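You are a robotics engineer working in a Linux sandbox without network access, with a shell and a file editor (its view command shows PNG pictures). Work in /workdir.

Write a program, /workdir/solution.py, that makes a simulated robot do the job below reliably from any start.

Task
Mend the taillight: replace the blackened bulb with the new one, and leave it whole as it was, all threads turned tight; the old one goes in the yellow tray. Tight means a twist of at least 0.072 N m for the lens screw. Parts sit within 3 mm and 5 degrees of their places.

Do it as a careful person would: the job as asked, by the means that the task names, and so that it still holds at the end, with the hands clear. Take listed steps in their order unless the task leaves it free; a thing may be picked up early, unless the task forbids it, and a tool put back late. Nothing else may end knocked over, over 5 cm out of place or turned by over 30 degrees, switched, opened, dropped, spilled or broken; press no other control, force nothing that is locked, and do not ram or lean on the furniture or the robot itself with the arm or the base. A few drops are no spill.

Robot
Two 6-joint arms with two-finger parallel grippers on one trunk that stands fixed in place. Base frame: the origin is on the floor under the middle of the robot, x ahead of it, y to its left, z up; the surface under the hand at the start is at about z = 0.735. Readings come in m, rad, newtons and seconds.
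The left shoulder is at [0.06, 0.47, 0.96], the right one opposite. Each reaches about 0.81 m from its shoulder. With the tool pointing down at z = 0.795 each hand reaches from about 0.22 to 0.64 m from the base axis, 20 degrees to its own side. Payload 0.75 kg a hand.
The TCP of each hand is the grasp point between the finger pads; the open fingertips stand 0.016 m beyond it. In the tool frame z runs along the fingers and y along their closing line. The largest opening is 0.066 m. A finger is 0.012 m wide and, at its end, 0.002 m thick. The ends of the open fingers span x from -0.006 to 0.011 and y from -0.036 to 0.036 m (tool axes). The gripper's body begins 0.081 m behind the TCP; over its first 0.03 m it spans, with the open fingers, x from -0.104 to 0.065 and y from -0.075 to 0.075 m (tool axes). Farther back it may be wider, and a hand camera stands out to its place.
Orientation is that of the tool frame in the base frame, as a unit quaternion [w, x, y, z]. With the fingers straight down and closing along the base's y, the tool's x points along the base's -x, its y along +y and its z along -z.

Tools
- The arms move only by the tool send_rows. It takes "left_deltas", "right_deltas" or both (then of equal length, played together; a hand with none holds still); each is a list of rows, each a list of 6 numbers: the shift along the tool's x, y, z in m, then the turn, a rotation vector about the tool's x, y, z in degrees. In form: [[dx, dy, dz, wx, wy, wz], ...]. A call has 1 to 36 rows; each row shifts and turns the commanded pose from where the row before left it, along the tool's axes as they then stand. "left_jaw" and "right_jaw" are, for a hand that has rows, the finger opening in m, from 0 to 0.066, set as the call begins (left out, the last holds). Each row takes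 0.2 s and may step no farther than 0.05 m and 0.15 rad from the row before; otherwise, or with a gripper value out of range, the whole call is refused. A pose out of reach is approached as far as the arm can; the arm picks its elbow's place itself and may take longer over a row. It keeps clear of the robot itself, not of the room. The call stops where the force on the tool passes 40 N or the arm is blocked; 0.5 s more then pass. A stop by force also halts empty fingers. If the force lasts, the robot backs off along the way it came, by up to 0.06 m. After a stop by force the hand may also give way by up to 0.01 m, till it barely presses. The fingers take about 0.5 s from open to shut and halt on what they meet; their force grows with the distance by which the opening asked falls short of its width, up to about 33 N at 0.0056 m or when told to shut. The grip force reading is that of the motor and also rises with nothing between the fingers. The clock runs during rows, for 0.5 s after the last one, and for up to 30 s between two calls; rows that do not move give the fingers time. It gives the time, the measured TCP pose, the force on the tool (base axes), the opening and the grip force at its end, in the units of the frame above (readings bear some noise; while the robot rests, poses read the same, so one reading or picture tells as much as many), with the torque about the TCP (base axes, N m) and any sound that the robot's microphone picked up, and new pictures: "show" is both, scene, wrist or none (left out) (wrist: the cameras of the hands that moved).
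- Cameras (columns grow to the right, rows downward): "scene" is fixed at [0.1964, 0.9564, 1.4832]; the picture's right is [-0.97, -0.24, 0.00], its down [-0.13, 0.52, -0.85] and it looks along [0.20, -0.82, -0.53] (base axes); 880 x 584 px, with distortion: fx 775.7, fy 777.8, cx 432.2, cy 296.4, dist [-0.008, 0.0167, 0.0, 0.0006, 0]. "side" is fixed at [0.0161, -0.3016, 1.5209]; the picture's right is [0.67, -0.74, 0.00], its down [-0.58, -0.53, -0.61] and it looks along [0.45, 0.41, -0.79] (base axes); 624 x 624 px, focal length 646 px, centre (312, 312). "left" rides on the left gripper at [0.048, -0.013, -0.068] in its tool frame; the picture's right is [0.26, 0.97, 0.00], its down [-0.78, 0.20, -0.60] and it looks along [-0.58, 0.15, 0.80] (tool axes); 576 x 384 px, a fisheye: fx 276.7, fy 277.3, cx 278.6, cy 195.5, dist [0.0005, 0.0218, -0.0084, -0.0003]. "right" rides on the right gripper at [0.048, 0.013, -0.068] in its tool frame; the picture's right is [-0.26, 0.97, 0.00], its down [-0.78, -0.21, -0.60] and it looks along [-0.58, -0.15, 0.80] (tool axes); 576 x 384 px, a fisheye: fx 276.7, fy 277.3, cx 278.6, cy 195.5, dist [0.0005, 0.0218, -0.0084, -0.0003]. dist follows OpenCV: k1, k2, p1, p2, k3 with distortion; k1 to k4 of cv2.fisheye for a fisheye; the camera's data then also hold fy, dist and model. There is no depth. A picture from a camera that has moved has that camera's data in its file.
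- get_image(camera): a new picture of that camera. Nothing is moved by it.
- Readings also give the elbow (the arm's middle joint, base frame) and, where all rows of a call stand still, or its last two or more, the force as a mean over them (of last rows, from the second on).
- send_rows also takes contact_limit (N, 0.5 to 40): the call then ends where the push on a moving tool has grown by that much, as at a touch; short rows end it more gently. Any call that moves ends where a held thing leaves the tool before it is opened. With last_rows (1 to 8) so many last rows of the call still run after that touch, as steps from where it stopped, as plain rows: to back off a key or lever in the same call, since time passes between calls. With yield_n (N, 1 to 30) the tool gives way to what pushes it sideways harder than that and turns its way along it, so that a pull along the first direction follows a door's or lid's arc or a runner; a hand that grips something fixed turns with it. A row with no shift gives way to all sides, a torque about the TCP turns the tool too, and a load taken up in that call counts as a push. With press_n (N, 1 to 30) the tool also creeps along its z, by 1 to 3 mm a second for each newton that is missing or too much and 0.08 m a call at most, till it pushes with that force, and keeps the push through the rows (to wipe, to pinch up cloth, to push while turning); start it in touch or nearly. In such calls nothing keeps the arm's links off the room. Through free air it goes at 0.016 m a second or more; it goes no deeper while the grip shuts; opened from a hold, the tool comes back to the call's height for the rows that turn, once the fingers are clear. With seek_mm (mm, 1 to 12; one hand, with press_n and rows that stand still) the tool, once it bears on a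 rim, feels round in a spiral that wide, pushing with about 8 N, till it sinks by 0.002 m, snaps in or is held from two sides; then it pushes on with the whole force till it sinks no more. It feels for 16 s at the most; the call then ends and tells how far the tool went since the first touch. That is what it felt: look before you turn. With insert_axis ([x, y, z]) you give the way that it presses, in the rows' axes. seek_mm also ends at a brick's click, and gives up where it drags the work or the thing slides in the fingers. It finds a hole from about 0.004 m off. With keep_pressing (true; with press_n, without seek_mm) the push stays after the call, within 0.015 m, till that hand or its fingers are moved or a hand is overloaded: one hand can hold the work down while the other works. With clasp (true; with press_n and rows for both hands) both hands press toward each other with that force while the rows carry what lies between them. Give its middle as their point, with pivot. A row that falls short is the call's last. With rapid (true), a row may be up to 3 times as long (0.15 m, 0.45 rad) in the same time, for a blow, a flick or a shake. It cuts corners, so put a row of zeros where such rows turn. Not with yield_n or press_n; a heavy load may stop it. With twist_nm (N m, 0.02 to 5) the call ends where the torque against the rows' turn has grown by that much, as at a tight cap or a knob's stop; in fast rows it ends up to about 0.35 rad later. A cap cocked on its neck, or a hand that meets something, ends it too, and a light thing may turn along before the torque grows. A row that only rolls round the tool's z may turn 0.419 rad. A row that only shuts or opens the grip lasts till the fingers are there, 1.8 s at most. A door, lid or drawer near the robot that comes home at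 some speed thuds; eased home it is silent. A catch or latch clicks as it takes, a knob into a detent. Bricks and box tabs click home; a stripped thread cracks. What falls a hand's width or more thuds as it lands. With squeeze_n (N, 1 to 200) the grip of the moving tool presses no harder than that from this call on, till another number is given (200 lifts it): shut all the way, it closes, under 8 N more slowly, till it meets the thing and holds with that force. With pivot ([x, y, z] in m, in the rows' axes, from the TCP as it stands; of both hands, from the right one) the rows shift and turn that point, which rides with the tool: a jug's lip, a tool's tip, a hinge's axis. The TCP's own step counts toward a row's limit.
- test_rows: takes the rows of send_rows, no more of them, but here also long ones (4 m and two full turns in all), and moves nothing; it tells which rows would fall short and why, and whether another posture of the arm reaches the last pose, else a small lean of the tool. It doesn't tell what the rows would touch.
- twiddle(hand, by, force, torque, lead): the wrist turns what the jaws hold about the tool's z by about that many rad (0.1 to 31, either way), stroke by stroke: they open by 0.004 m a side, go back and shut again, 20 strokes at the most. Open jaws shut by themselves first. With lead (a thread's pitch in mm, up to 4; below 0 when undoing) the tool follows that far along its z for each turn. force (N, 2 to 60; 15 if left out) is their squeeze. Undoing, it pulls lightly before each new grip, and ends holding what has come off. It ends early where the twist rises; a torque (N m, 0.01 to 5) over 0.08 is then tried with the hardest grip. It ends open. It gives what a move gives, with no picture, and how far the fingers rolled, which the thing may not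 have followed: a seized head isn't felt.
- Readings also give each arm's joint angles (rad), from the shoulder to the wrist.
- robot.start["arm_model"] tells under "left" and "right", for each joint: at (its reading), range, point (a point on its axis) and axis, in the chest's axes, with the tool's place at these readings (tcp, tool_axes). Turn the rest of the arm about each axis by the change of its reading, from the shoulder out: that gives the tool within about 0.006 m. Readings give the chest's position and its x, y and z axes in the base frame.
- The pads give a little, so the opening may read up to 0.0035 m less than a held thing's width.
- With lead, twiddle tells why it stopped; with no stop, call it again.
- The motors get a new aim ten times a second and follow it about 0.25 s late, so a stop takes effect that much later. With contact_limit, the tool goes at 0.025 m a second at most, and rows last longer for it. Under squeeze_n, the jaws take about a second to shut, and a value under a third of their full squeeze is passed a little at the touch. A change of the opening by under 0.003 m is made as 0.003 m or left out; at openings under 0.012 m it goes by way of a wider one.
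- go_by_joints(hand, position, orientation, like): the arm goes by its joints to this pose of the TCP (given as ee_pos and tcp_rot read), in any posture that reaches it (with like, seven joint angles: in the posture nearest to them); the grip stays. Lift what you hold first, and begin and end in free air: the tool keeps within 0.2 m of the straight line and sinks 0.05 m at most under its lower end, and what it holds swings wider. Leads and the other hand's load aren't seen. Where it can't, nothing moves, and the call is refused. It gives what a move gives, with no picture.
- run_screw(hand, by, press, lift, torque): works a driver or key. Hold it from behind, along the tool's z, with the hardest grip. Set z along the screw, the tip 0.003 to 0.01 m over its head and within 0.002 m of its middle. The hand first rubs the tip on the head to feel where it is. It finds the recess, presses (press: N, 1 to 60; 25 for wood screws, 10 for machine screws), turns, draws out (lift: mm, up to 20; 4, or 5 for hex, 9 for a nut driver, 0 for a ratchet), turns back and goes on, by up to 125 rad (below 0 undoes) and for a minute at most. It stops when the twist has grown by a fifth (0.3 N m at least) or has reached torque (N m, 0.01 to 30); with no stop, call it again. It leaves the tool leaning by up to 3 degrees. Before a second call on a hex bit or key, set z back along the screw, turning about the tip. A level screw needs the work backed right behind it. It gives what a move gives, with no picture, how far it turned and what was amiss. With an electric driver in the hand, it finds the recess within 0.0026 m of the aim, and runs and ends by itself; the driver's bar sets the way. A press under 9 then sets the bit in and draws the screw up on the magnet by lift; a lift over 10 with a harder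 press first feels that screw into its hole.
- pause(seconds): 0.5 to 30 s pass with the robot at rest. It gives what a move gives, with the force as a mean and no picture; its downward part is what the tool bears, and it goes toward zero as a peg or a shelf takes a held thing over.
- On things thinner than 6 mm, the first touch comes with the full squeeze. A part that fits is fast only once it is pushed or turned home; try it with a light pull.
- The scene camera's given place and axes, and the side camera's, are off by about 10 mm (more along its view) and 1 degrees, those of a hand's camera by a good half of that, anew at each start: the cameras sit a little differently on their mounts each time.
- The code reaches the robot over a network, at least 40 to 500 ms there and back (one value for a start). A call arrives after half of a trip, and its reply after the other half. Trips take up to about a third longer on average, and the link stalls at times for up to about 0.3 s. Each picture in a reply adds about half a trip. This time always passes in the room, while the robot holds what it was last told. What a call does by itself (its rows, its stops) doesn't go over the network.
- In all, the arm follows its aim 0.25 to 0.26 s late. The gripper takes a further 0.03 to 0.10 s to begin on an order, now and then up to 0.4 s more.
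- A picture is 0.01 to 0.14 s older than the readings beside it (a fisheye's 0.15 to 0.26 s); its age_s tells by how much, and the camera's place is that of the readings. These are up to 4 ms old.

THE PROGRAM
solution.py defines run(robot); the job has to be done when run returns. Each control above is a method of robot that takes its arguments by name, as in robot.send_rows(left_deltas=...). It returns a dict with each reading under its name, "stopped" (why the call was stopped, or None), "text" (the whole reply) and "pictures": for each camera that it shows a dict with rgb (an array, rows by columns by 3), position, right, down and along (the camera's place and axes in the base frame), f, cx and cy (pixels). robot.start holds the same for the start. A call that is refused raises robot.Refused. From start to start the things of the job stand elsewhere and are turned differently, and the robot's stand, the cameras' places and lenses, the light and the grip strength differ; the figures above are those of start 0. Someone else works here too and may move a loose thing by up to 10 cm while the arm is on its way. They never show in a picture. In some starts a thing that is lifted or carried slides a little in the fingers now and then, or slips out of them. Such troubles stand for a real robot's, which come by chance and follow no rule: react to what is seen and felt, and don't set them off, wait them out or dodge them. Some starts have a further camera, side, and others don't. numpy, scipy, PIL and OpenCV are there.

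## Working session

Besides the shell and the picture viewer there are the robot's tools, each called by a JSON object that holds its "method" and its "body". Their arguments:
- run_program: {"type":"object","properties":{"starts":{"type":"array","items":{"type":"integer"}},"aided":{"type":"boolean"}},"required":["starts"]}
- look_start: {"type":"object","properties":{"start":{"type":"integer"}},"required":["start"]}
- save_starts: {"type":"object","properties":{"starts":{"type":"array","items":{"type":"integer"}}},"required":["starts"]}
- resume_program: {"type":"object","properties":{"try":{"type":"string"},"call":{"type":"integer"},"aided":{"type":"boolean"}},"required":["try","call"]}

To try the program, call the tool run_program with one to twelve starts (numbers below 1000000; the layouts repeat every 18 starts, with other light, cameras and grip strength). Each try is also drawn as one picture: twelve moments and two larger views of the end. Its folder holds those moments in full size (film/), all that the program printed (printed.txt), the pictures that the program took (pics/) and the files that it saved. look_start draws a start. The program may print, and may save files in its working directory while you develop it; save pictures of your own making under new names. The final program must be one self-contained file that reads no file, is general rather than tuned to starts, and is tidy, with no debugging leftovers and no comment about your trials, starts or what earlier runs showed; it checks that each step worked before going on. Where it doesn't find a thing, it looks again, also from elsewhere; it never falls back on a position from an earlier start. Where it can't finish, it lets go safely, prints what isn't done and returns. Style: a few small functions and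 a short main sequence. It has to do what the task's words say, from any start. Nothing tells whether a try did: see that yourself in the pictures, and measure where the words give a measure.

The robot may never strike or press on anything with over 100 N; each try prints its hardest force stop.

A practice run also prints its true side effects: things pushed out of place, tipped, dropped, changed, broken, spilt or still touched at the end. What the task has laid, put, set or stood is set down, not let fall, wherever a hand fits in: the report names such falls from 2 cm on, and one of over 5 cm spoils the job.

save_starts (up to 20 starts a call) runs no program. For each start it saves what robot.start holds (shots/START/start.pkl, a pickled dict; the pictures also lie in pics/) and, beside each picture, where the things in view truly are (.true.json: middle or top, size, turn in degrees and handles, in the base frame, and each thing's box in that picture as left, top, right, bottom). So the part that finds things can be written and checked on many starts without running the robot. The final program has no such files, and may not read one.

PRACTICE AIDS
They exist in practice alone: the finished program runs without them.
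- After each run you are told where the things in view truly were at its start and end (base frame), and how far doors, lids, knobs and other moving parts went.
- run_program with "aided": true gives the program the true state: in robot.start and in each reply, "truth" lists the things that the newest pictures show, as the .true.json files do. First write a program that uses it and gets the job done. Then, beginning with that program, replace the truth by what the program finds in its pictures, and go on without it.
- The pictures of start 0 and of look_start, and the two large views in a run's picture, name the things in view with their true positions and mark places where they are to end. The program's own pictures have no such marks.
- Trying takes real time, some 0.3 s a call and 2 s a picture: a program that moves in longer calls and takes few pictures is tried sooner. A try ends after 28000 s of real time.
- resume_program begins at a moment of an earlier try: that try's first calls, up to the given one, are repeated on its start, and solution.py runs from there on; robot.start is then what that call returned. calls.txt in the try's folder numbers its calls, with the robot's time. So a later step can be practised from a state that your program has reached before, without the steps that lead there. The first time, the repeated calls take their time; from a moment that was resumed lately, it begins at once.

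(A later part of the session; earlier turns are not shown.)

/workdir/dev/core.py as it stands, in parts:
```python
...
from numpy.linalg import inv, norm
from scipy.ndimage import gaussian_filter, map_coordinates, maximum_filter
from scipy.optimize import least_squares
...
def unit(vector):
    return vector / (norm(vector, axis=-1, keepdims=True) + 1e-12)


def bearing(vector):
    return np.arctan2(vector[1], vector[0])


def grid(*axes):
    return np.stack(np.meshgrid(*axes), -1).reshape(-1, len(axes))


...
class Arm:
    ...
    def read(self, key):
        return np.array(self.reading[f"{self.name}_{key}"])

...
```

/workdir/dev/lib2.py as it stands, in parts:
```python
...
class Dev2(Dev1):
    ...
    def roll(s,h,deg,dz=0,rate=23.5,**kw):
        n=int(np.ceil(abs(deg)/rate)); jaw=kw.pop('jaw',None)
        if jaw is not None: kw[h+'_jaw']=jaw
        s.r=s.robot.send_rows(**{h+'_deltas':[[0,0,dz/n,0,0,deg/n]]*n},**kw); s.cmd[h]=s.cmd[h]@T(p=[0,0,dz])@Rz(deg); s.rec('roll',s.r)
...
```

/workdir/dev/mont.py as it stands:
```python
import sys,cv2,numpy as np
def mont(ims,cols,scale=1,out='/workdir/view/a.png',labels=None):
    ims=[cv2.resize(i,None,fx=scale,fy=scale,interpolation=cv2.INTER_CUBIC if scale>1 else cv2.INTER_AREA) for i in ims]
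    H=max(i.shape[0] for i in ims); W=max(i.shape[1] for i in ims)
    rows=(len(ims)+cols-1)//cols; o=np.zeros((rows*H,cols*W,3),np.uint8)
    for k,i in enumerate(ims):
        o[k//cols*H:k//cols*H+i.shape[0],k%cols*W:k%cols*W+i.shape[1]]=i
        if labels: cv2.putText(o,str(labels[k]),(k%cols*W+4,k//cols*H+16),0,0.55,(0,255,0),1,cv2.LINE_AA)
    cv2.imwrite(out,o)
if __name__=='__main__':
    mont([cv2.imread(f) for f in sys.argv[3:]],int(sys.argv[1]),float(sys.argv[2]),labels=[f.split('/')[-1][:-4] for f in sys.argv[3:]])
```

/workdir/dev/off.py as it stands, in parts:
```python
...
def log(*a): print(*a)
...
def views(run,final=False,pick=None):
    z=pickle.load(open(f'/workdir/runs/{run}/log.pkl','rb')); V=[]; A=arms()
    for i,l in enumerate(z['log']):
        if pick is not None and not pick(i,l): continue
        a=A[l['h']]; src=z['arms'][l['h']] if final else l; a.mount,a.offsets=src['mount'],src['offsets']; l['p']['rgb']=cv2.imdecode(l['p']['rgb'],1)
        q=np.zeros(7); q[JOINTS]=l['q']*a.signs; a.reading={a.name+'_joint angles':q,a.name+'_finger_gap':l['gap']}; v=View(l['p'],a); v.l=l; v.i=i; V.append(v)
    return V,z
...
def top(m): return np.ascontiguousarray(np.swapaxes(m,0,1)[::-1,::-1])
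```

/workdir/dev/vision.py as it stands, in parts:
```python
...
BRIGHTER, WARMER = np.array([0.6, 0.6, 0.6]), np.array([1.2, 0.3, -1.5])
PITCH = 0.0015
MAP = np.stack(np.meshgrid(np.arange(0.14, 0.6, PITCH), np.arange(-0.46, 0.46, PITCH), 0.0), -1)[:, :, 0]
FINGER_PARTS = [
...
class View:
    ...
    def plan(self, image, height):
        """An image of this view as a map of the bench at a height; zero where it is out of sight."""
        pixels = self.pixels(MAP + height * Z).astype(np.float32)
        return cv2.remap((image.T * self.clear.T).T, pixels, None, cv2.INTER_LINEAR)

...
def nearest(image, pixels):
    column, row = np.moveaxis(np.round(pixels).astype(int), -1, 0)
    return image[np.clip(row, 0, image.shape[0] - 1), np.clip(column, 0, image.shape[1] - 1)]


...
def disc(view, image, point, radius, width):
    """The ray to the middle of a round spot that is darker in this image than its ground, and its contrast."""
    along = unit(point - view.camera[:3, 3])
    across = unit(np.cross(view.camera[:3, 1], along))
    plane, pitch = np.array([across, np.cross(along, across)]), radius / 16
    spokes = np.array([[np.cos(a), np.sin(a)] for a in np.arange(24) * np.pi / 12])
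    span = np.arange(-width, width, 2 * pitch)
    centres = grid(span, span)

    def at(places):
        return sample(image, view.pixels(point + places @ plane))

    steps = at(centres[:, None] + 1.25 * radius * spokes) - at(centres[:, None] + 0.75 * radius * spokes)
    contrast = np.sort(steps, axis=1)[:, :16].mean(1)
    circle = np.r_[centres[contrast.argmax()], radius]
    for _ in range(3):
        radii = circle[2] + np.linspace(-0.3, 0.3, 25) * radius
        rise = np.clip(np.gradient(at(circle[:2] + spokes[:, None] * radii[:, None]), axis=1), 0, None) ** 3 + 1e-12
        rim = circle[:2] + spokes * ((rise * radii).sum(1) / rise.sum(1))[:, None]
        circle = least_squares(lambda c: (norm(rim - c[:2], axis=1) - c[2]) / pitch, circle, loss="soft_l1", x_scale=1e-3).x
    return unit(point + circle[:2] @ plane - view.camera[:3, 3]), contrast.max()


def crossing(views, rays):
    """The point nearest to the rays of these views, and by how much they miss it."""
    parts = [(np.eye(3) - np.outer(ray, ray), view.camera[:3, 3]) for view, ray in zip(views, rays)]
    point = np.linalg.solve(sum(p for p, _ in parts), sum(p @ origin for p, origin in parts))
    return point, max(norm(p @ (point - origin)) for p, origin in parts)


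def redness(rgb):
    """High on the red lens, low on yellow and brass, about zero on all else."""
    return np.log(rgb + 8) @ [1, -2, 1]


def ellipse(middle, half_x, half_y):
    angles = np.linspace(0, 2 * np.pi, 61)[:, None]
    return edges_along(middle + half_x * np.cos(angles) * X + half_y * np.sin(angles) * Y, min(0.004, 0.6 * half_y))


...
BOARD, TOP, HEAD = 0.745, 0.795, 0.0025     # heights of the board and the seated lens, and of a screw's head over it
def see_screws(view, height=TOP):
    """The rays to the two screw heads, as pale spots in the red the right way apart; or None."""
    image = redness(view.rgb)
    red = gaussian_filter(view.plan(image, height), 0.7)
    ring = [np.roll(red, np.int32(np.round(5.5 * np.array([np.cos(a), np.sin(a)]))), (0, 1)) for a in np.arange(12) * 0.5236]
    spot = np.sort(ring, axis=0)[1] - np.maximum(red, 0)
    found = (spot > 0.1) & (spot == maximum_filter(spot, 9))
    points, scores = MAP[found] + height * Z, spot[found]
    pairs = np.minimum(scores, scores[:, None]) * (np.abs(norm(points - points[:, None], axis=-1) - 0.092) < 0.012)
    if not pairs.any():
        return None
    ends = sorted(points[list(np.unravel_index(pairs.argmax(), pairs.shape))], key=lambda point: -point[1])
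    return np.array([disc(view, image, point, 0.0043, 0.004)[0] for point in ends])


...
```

View /workdir/view/a.png

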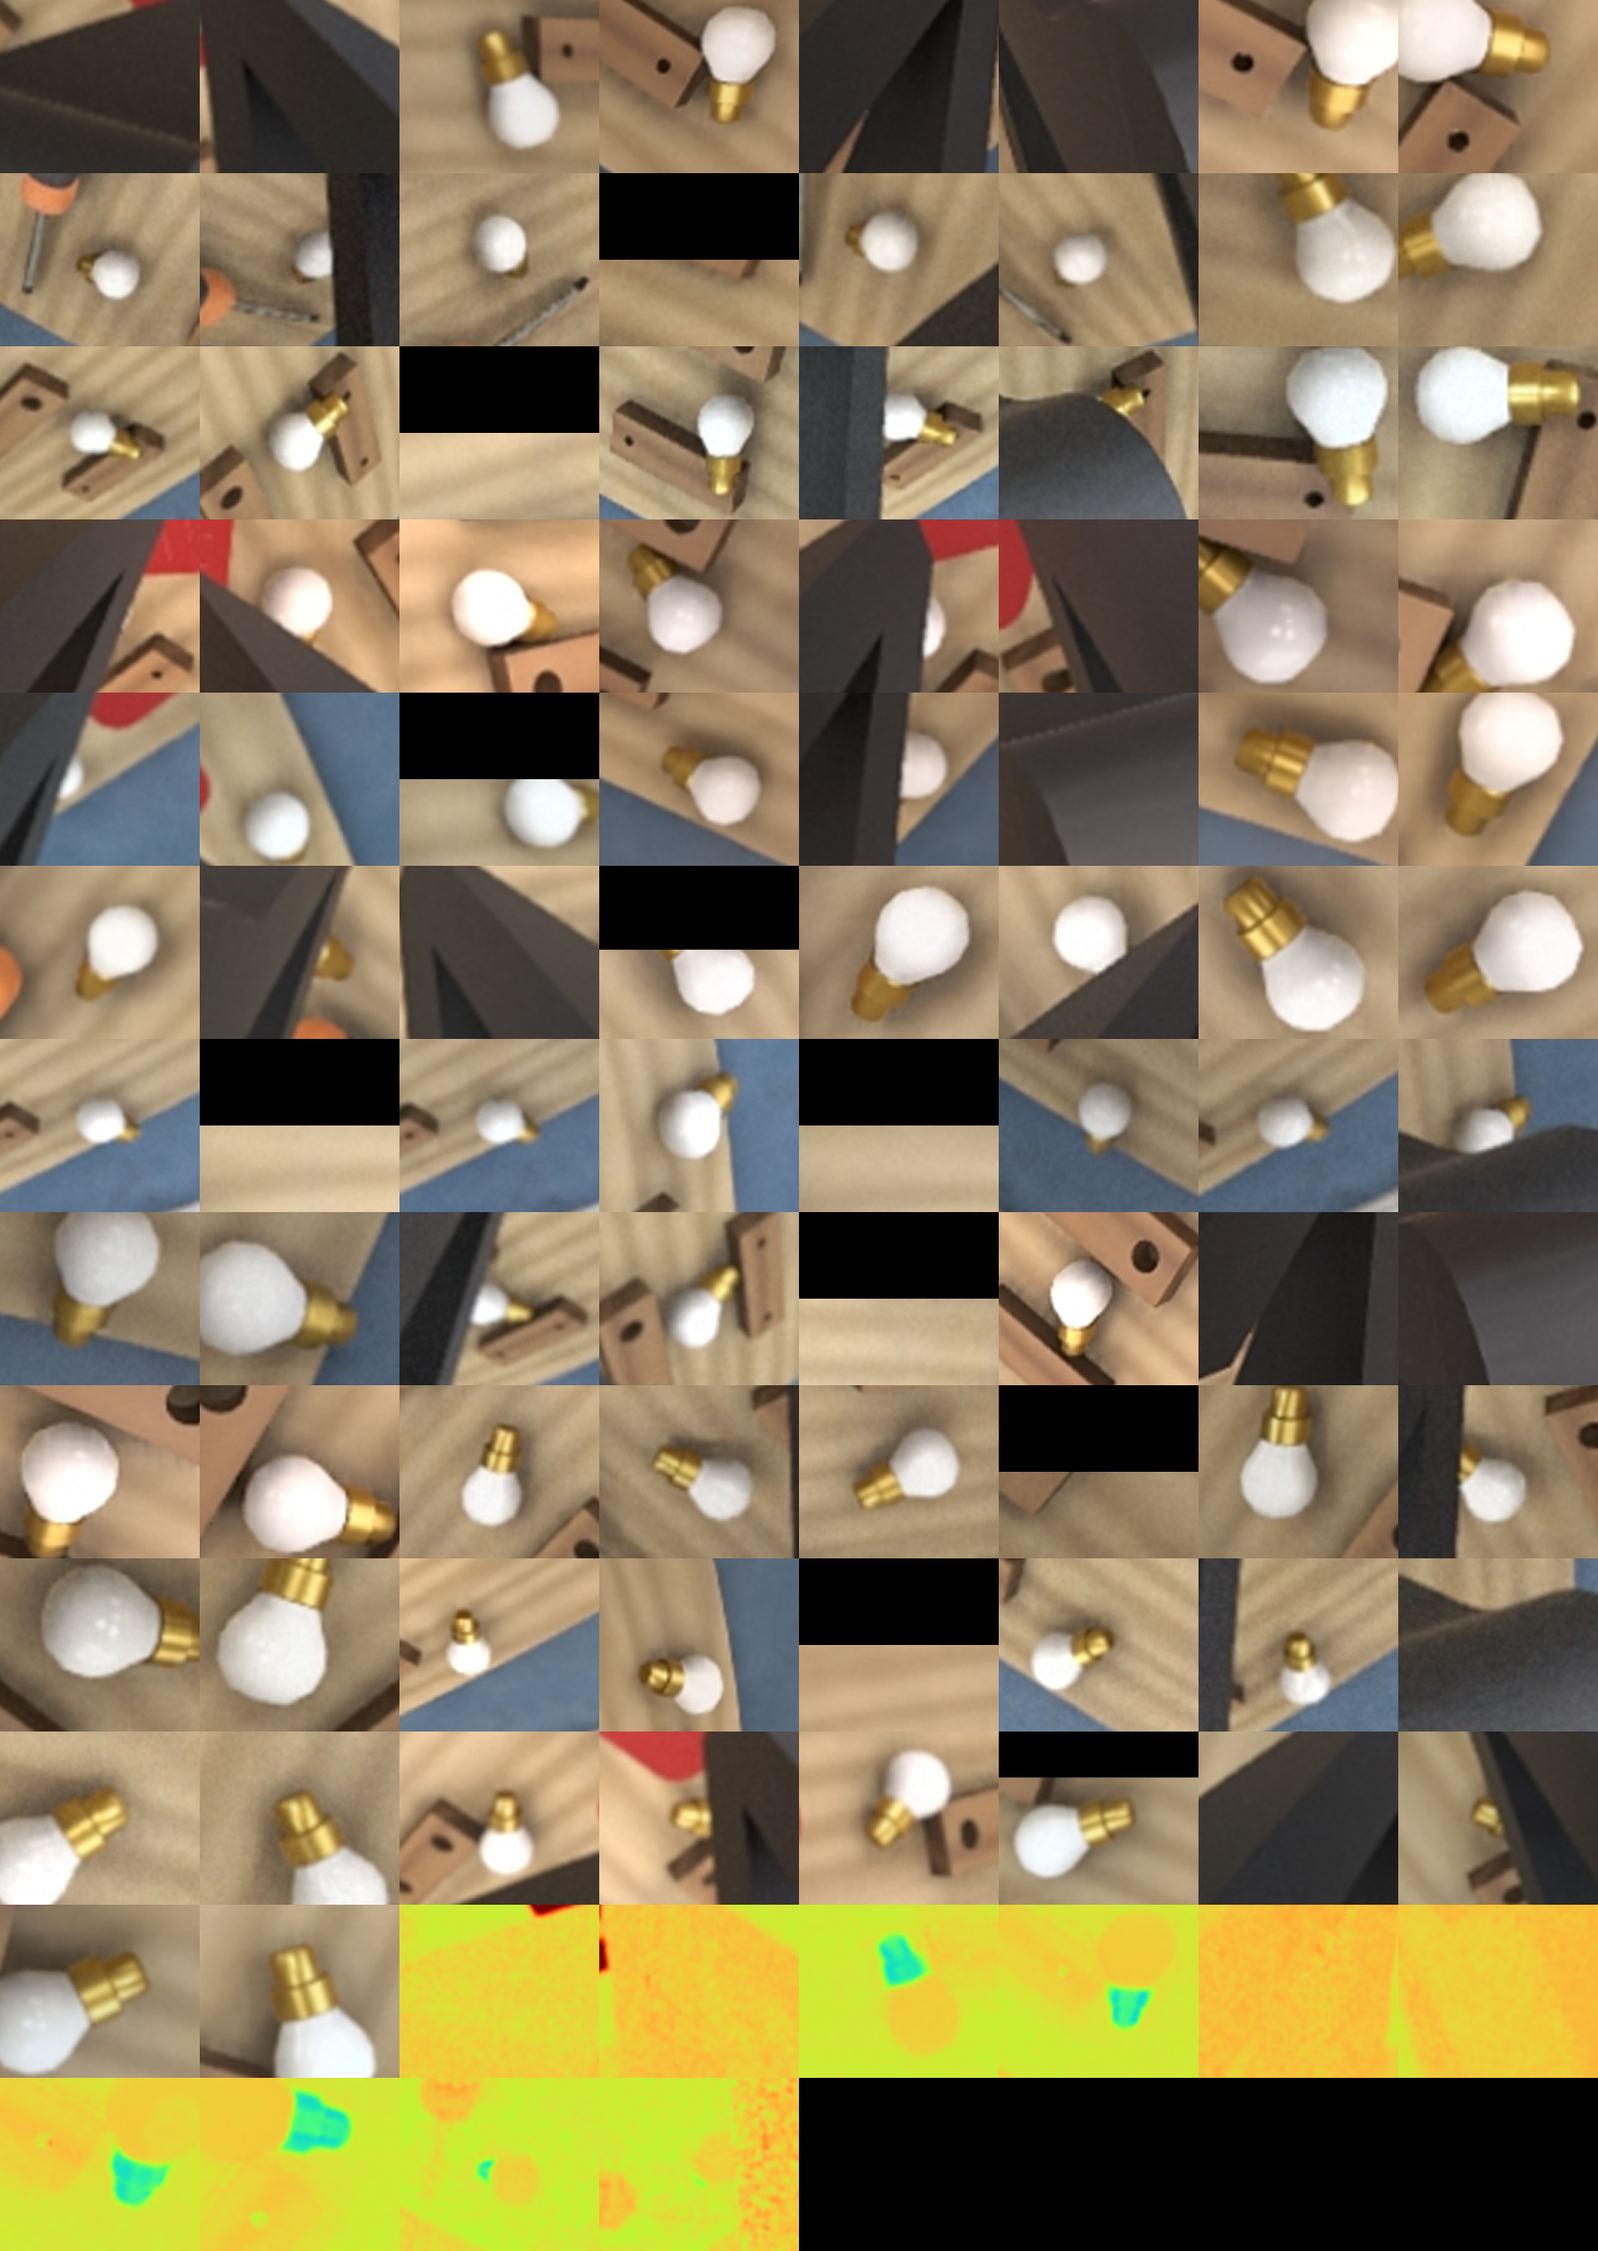

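```bash
cd /workdir/dev; python3 - <<'E'
import re
s=open('vision.py').read()
s=s.replace("- 0.092) < 0.012)","- 0.095) < 0.02)")
s=s.replace('''    ring = [np.roll(red, np.int32(np.round(5.5 * np.array([np.cos(a), np.sin(a)]))), (0, 1)) for a in np.arange(12) * 0.5236]
    spot = np.sort(ring, axis=0)[1] - np.maximum(red, 0)
''','''    spot = ring(red, 0.008)[1] - np.maximum(red, 0)
''')
s=s.replace('''def ellipse(''','''def ring(plan, radius):
    """For each cell of a map, the values of twelve cells round it, sorted."""
    shifts = np.round(radius / PITCH * SPOKES[::2]).astype(int)
    return np.sort([np.roll(plan, shift, (0, 1)) for shift in shifts], axis=0)


def ellipse(''')
s=s.replace('''    spokes = np.array([[np.cos(a), np.sin(a)] for a in np.arange(24) * np.pi / 12])
''','').replace('spokes','SPOKES')
s=s.replace('PITCH = 0.0015\n','SPOKES = np.array([[np.cos(a), np.sin(a)] for a in np.arange(24) * np.pi / 12])\nPITCH = 0.0015\n')
s+='''

def largest(mask):
    labels = label(mask)[0]
    return mask & (labels == np.bincount(labels[mask], minlength=1).argmax())


def bare_ground(views):
    """Maps of the bare board and the bare table: the largest warm and cool regions without an edge."""
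    seen = edges = warmth = 0
    for view in views:
        colours = gaussian_filter(view.plan(np.log(view.rgb + 8), BOARD), (1, 1, 0))
        whole = minimum_filter(view.plan(view.clear, BOARD), 9) > 0.99
        change = norm(np.gradient(colours - 0.6 * colours.mean(2, keepdims=True), axis=(0, 1)), axis=(0, 3))
        seen, edges, warmth = seen + whole, edges + whole * (change > 0.035), warmth + whole * (colours @ (X - Z))
    plain = binary_opening((seen > 0) & (edges == 0), iterations=2)
    return largest(plain & (warmth > 0)), largest(plain & (warmth < 0))


def see_tray(view):
    """The middle of the tray's floor, if its whole rim is in view."""
    yellow = largest(view.plan(redness(view.rgb), 0.772) < -0.5)
    if yellow.sum() * PITCH ** 2 > 0.003:
        middle, size, _ = cv2.minAreaRect(np.float32(MAP[yellow][:, :2]))
        return np.r_[middle, BOARD + 0.004], norm(np.sort(size) - [0.09, 0.11]) < 0.02


GLASS, STUB = 0.0115, 0.0275     # a bulb's radius, and how far its stub ends from the middle of the glass


def see_glass(view):
    """Where the new bulb's glass lies: a white spot on the board with brass beside it; or None."""
    white = gaussian_filter(view.plan(np.log(view.rgb.min(2) + 8), BOARD + GLASS), 1)
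    brass = gaussian_filter(view.plan(-redness(view.rgb), BOARD + GLASS), 1)
    spot = np.minimum(white, ring(white, 0.005)[0]) - ring(white, 0.019)[-3]
    spot *= (ring(brass, 0.016)[-1] > 0.3) & (brass < 0.15) & (ring(white, 0.019)[0] > 1)
    return MAP[np.unravel_index(spot.argmax(), spot.shape)] + (BOARD + GLASS) * Z if spot.max() > 0.12 else None


def stub_direction(views, glass):
    """The way from the middle of a bulb's glass to its stub, and the share of the stub that shows as brass."""
    directions = np.array([[np.cos(a) * np.cos(b), np.sin(a) * np.cos(b), np.sin(b)]
                           for a, b in grid(np.arange(0, 6.28, 0.15), np.arange(-1.5, 1.51, 0.15))])
    for _ in range(2):
        score = area = 0
        for view in views:
            eye = view.camera[:3, 3]
            pixels = grid(np.arange(0, 576, 2), np.arange(0, 384, 2))
            off = norm(np.cross(view.rays(pixels), glass - eye), axis=1)
            pixels = pixels[(off > GLASS) & (off < 0.032) & (nearest(view.clear, pixels) > 0)]
            rays, brass = view.rays(pixels), np.clip(-nearest(redness(view.rgb), pixels) / 0.15 - 1.3, 0, 1)
            cover = 0
            for along, radius in ((0.0145, 0.0072), (0.019, 0.0058), (0.0228, 0.0055)):
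                centres = glass + along * directions - eye
                gaps = np.sqrt(np.maximum((centres ** 2).sum(1)[:, None] - (centres @ rays.T) ** 2, 0))
                cover = np.maximum(cover, np.clip((radius - gaps) / 0.001 + 0.5, 0, 1))
            score, area = score + cover @ (2 * brass - 1), area + cover.sum(1)
        best, share = directions[score.argmax()], (score / np.maximum(area, 30))[score.argmax()] / 2 + 0.5
        directions = unit(best + grid(*[np.linspace(-0.15, 0.15, 11)] * 3))
    return best, share
'''
open('vision.py','w').write(s)
s=open('core.py').read()
s=s.replace("from scipy.ndimage import gaussian_filter, map_coordinates, maximum_filter","from scipy.ndimage import (binary_opening, distance_transform_edt, gaussian_filter, label, map_coordinates,\n                           maximum_filter, minimum_filter)")
open('core.py','w').write(s)
E
cat > c5.py <<'E'
from off import *
import time
ims=[]
for s in (2,3,5,7,9,11,13,14,15,16,17):
    V,z=views(f'035_start{s}',final=True,pick=lambda i,l:l['tag'] in('vantages','run') and l['offsets'].any())
    T={t['name']:t for l in z['log'] for t in l['truth']}
    Lv=[v for v in V if v.l['h']=='left']
    w,t=bare_ground(Lv); ims.append(top(np.uint8(np.dstack([t*200,w*150,w*220]))))
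    print(s,'tray',[((r[0]-T['yellow tray']['centre'])[:2]*1e3).round().tolist()+[bool(r[1])] for r in map(see_tray,Lv) if r])
    b=T['new bulb']; print('  glass',[((g-b['centre'])[:2]*1e3).round().tolist() if g is not None else None for g in map(see_glass,V)])
    C=V[-2:]; g=see_glass(C[0])
    if g is None: continue
    rs=[disc(v,-np.log(v.rgb.min(2)+8),g,GLASS,0.012) for v in C]; g2,miss=crossing(C,[r[0] for r in rs]); t0=time.time(); d,sh=stub_direction(C,g2)
    print('  ',g2,round(miss*1e3,2),[round(r[1],2) for r in rs],'yaw %.0f pitch %.0f share %.2f'%(np.degrees(bearing(d)),np.degrees(np.arcsin(d[2])),sh),b['yaw'],b['tilt'],round(time.time()-t0,1))
mont(ims,3,0.9)
E
python3 c5.py
```

```text
2 tray [[-2.0, -4.0, True], [-5.0, -1.0, True], [3.0, -3.0, True]]
  glass [[-5.0, -12.0], [46.0, 228.0], None, [-6.0, -9.0], [-14.0, 5.0], None, [-14.0, 5.0], [-20.0, 8.0], [-20.0, 3.0]]
   [ 0.3914 -0.0914  0.7557] 0.33 [np.float64(0.75), np.float64(0.83)] yaw 20 pitch -11 share 0.76 89.0 78 0.3
3 tray [[-5.0, 4.0, True], [-3.0, 9.0, False], [1.0, 4.0, True], [3.0, 4.0, True]]
  glass [[110.0, 299.0], [183.0, 272.0], [186.0, 295.0], None, None, None, None, [-6.0, 11.0], [-4.0, 10.0]]
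   [ 0.3164 -0.3086  0.7574] 0.16 [np.float64(0.73), np.float64(0.84)] yaw -137 pitch -14 share 0.87 -138.0 78 0.3
5 tray [[-0.0, -1.0, True], [1.0, 7.0, False], [4.0, -1.0, True], [4.0, -1.0, True]]
  glass [[6.0, -13.0], None, None, None, [-6.0, 10.0], [-7.0, 11.0], [-6.0, 10.0], [-7.0, 10.0], [-10.0, 5.0]]
   [ 0.4554 -0.2246  0.7568] 0.0 [np.float64(0.79), np.float64(0.85)] yaw 25 pitch 16 share 0.88 -157.0 105 0.2
7 tray [[-4.0, -5.0, True], [-9.0, 0.0, False], [-2.0, -1.0, True], [0.0, -3.0, True]]
  glass [None, None, None, None, [8.0, -6.0], [9.0, -4.0], [8.0, -6.0], [9.0, -4.0], [11.0, -4.0]]
   [ 0.4405 -0.1971  0.7547] 0.01 [np.float64(0.75), np.float64(0.83)] yaw -110 pitch -14 share 0.81 -108.0 78 0.3
9 tray [[-8.0, -18.0, True], [-12.0, -15.0, False], [-7.0, -12.0, True], [-5.0, -15.0, True]]
  glass [None, None, [5.0, 224.0], None, [2.0, 11.0], [-1.0, 13.0], [4.0, 10.0], [-1.0, 14.0], [-1.0, 13.0]]
   [ 0.4403 -0.172   0.757 ] 0.05 [np.float64(0.72), np.float64(0.87)] yaw -87 pitch -14 share 0.82 -88.0 78 0.2
11 tray [[-2.0, 4.0, True], [-7.0, 10.0, True], [-0.0, 4.0, True], [2.0, -1.0, True]]
  glass [[186.0, 281.0], None, None, None, None, [4.0, 9.0], [196.0, 261.0], [6.0, 9.0], [4.0, 9.0]]
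   [ 0.2666 -0.0482  0.7559] 0.06 [np.float64(0.68), np.float64(0.78)] yaw -92 pitch -13 share 0.87 -92.0 78 0.3
13 tray [[-12.0, 3.0, True], [-13.0, 9.0, False], [-7.0, 3.0, True], [-2.0, -26.0, False]]
  glass [[-48.0, 361.0], None, [-4.0, 5.0], [-3.0, 7.0], None, None, None, [-12.0, -1.0], [-10.0, -2.0]]
   [ 0.5505 -0.1005  0.7554] 0.15 [np.float64(0.74), np.float64(0.82)] yaw 5 pitch -13 share 0.68 5.0 78 0.3
14 tray [[-3.0, -3.0, True], [-7.0, -1.0, True], [0.0, -1.0, True]]
  glass [[-2.0, -13.0], None, None, None, [9.0, -7.0], [7.0, -3.0], [9.0, -9.0], [6.0, -4.0], [6.0, -7.0]]
   [ 0.4474 -0.1376  0.7554] 0.16 [np.float64(0.79), np.float64(0.91)] yaw 12 pitch -12 share 0.72 13.0 78 0.2
15 tray [[-1.0, -1.0, True], [-7.0, -1.0, False], [-0.0, -1.0, True], [2.0, -2.0, True]]
  glass [None, None, None, [1.0, -11.0], None, [-7.0, 1.0], None, [-1.0, -2.0], [-2.0, -2.0]]
   [ 0.2926 -0.1416  0.7552] 0.07 [np.float64(0.81), np.float64(0.84)] yaw 114 pitch -12 share 0.86 112.0 78 0.2
16 tray [[-13.0, -10.0, True], [-17.0, -1.0, False], [-10.0, -6.0, True], [-8.0, -9.0, True]]
  glass [[-5.0, -17.0], None, None, None, [20.0, -14.0], [22.0, -9.0], [20.0, -14.0], [22.0, -11.0], [20.0, -12.0]]
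   [ 0.5057 -0.1809  0.757 ] 0.52 [np.float64(0.7), np.float64(0.8)] yaw 140 pitch -14 share 0.91 31.0 78 0.2
17 tray [[-5.0, 1.0, True], [-4.0, 6.0, False], [2.0, 1.0, True], [4.0, 3.0, True]]
  glass [[14.0, -3.0], [-7.0, 237.0], None, [17.0, 232.0], None, [15.0, -9.0], [15.0, -11.0], [14.0, -11.0], [14.0, -12.0]]
   [ 0.4775 -0.2435  0.7558] 0.43 [np.float64(0.68), np.float64(0.8)] yaw 126 pitch -15 share 0.91 58.0 78 0.2
```

View /workdir/view/a.png

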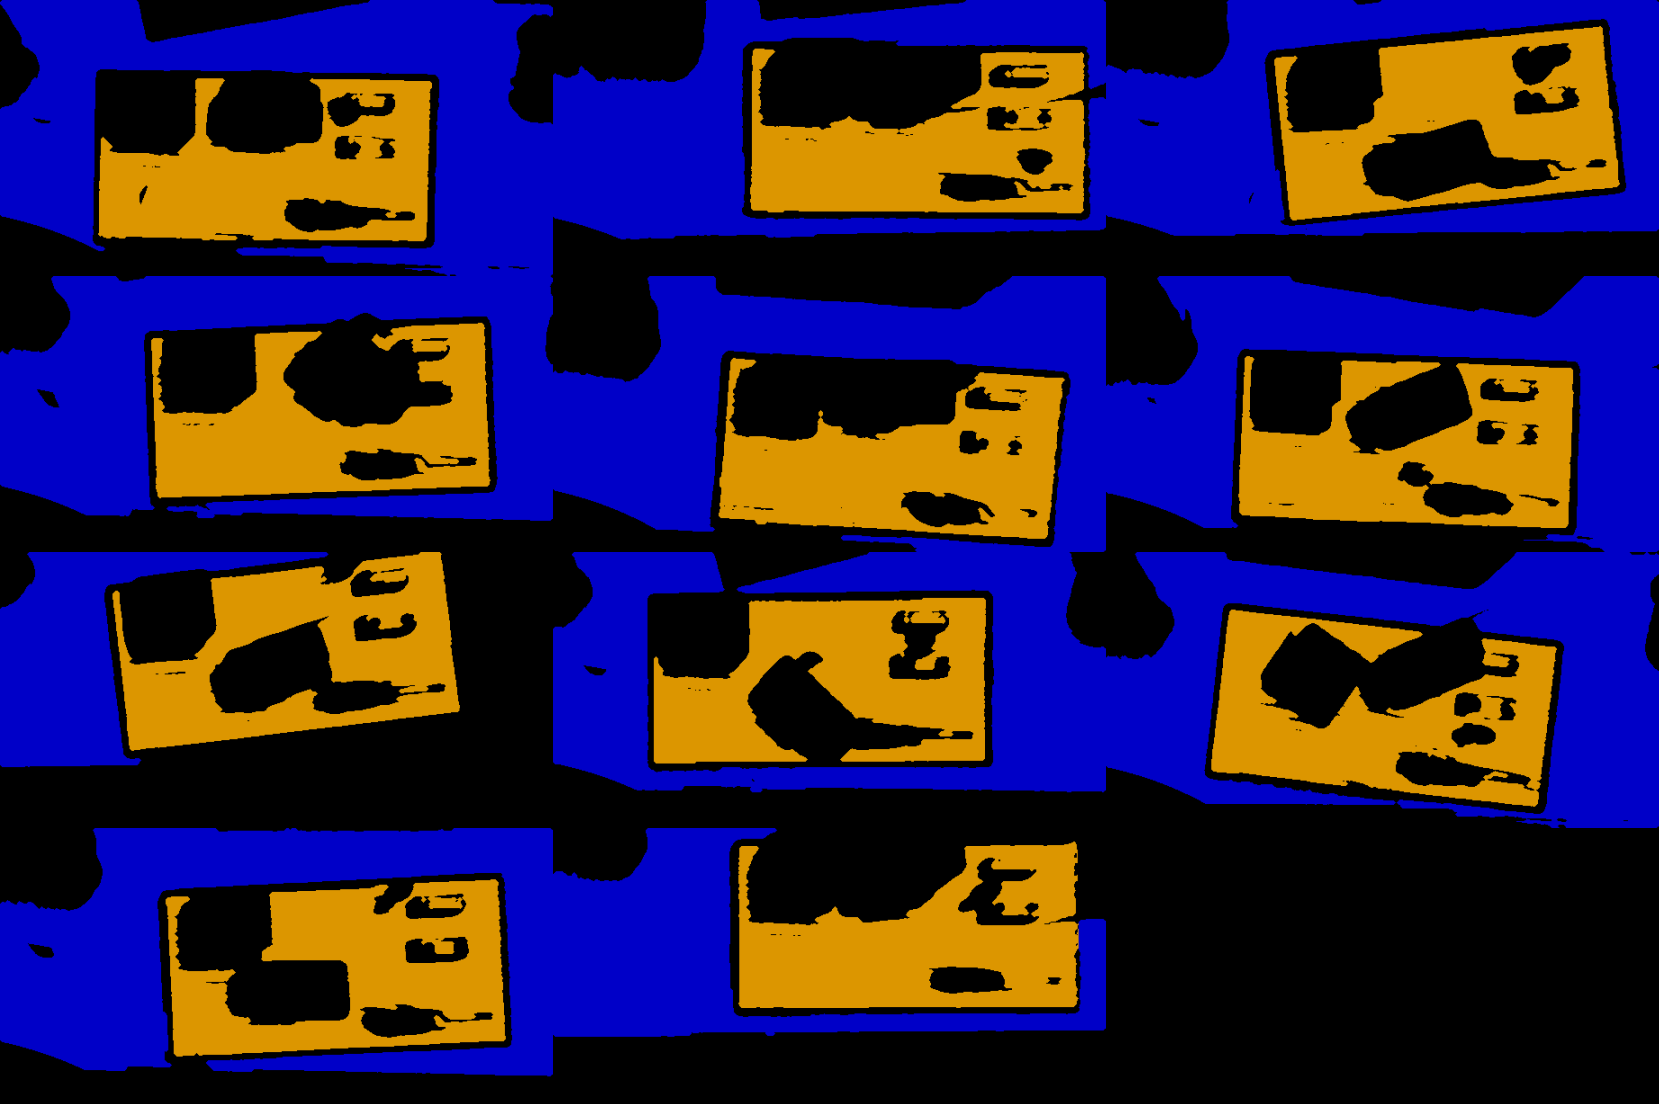

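```bash
cd /workdir/dev; grep -l "def undo" *.py; grep -A32 "def locate\|def screw\|def undo" t2.py | head -70; sed -n 1,30p t4.py; tail -3 ../runs/035_start2/calls.txt; grep -c . ../runs/035_start2/calls.txt
```

```text
lib3.py
t2.py
def undo(a,W,sx):
    a.move(over(W,[sx,0,0.09]),jaw=0.04); W=track(a,W,0.03); a.reach(over(W,[sx,0,0.045])); W=track(a,W,0.006); a.reach(over(W,[sx,0,0.03])); V=[]
    for w in(-1,0.9,2.8): a.roll_to(w); V.append(a.look(right_jaw=0.03) if 0 else a.look())
    W,q=fit(V,lens_shape,W); S=apply(W,[sx,0,0.002]); R=[disc(v,redness(v.rgb),S,0.0043,0.008) for v in V]; x,e=crossing(V,[r[0] for r in R]); print(q,W[:3,3],W[:2,2],apply(inv(W),x),e,[round(r[1],2) for r in R])
    B=over(W,[0,0,0],yaw_of(a.aim)+np.pi); B[:3,3]=x-B[:3,:3]@[0.0015,0,0.014]; a.grip(0.018)
    print(a.reach(B@frame(-0.004*Z),0.001,0.002,6),a.reach(B,0.0015,0.002,2)); st(a); c=a.aim; a.press(6); st(a); print(a.grip(0,rows=2),apply(inv(a.pose()),x))
    a.roll(-1.4,0.2); a.move(c@frame(turn=-1.4*Z)); a.roll_to(-2.8); G=[]
    for i in range(9):
        a.grip(0.018); a.roll_to(2.8); G.append(a.grip(0)); a.roll_to(-2.8); G.append(float(a.read('ee_pos')[2]))
    print(G); a.grip(0.02); a.move(frame(0.07*Z)@a.aim); a.roll_to(0.8); print(things(a,'lens screw','body')); return W
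def run(robot):
    L,R=Arm(robot,'left'),Arm(robot,'right'); W=true_pose(robot.start['truth']); park={L:down([0.25,0.35,1.0]),R:down([0.25,-0.35,1.0])}
    R.move(park[R]); calibrate(L,[0.24,0.1,0.86]); L.move(frame(0.05*Z)@L.aim); undo(L,W,-0.046); L.move(park[L])
    calibrate(R,[0.24,-0.12,0.86]); R.move(frame(0.05*Z)@R.aim); W=undo(R,W,0.046); save([L,R],W=W)
def yaws(a):
    for _ in range(2):
        tr=a.robot.get_image(camera='scene')['truth']+a.robot.get_image(camera=a.name)['truth']; d={t['name'][:9]:t for t in tr if 'body' in t['name'] or 'black' in t['name']}
        if len(d)==2: return np.array([d['taillight']['yaw'],d['blackened']['yaw']]),d['blackened']['centre'][2]
    return np.array([np.nan]*2),0
def run(robot):
    L,R,z=load(robot,'025_start6'); a=L; a.sag=np.array([0,-0.01,0.004,0,0,0]); B=z['B']; B[:2,3]=[0.342,0.013]; B[:3,:3]=frame(turn=-1.76*Z)[:3,:3]
    a.move(frame([-0.01,0.01,0.07])@a.aim); a.grip(0.066); a.roll_to(0.5); yaw=yaw_of(a.aim)+np.pi
    print(a.reach(over(B,[0,0,0.05],yaw))); B=track(a,BODY,B,0.02)
    print(a.reach(over(B,[0,0,0.02],yaw))); B=track(a,BODY,B,0.006); a.grip(0.034); a.roll_to(2.8); yaw=yaw_of(a.aim)+np.pi
    T=over(B,[0,0,-0.014],yaw)@frame([0,0,-0.009])
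    a.reach(T,0.001,0.0015,4); a.grip(0,200,3); st(a)
    for k in range(4): a.move(frame(0.006*Z)@a.aim); a.send([a.aim]*3); print(a.read('mean force'),a.pose()[2,3],things(a,'black','body'))
    a.move(frame(-0.024*Z)@a.aim); a.grip(0.04); a.move(frame(0.08*Z)@a.aim)
    save([L,R],B=B)
83 113.6 s send_rows
84 115.5 s go_by_joints
85 116.5 s send_rows
85
```

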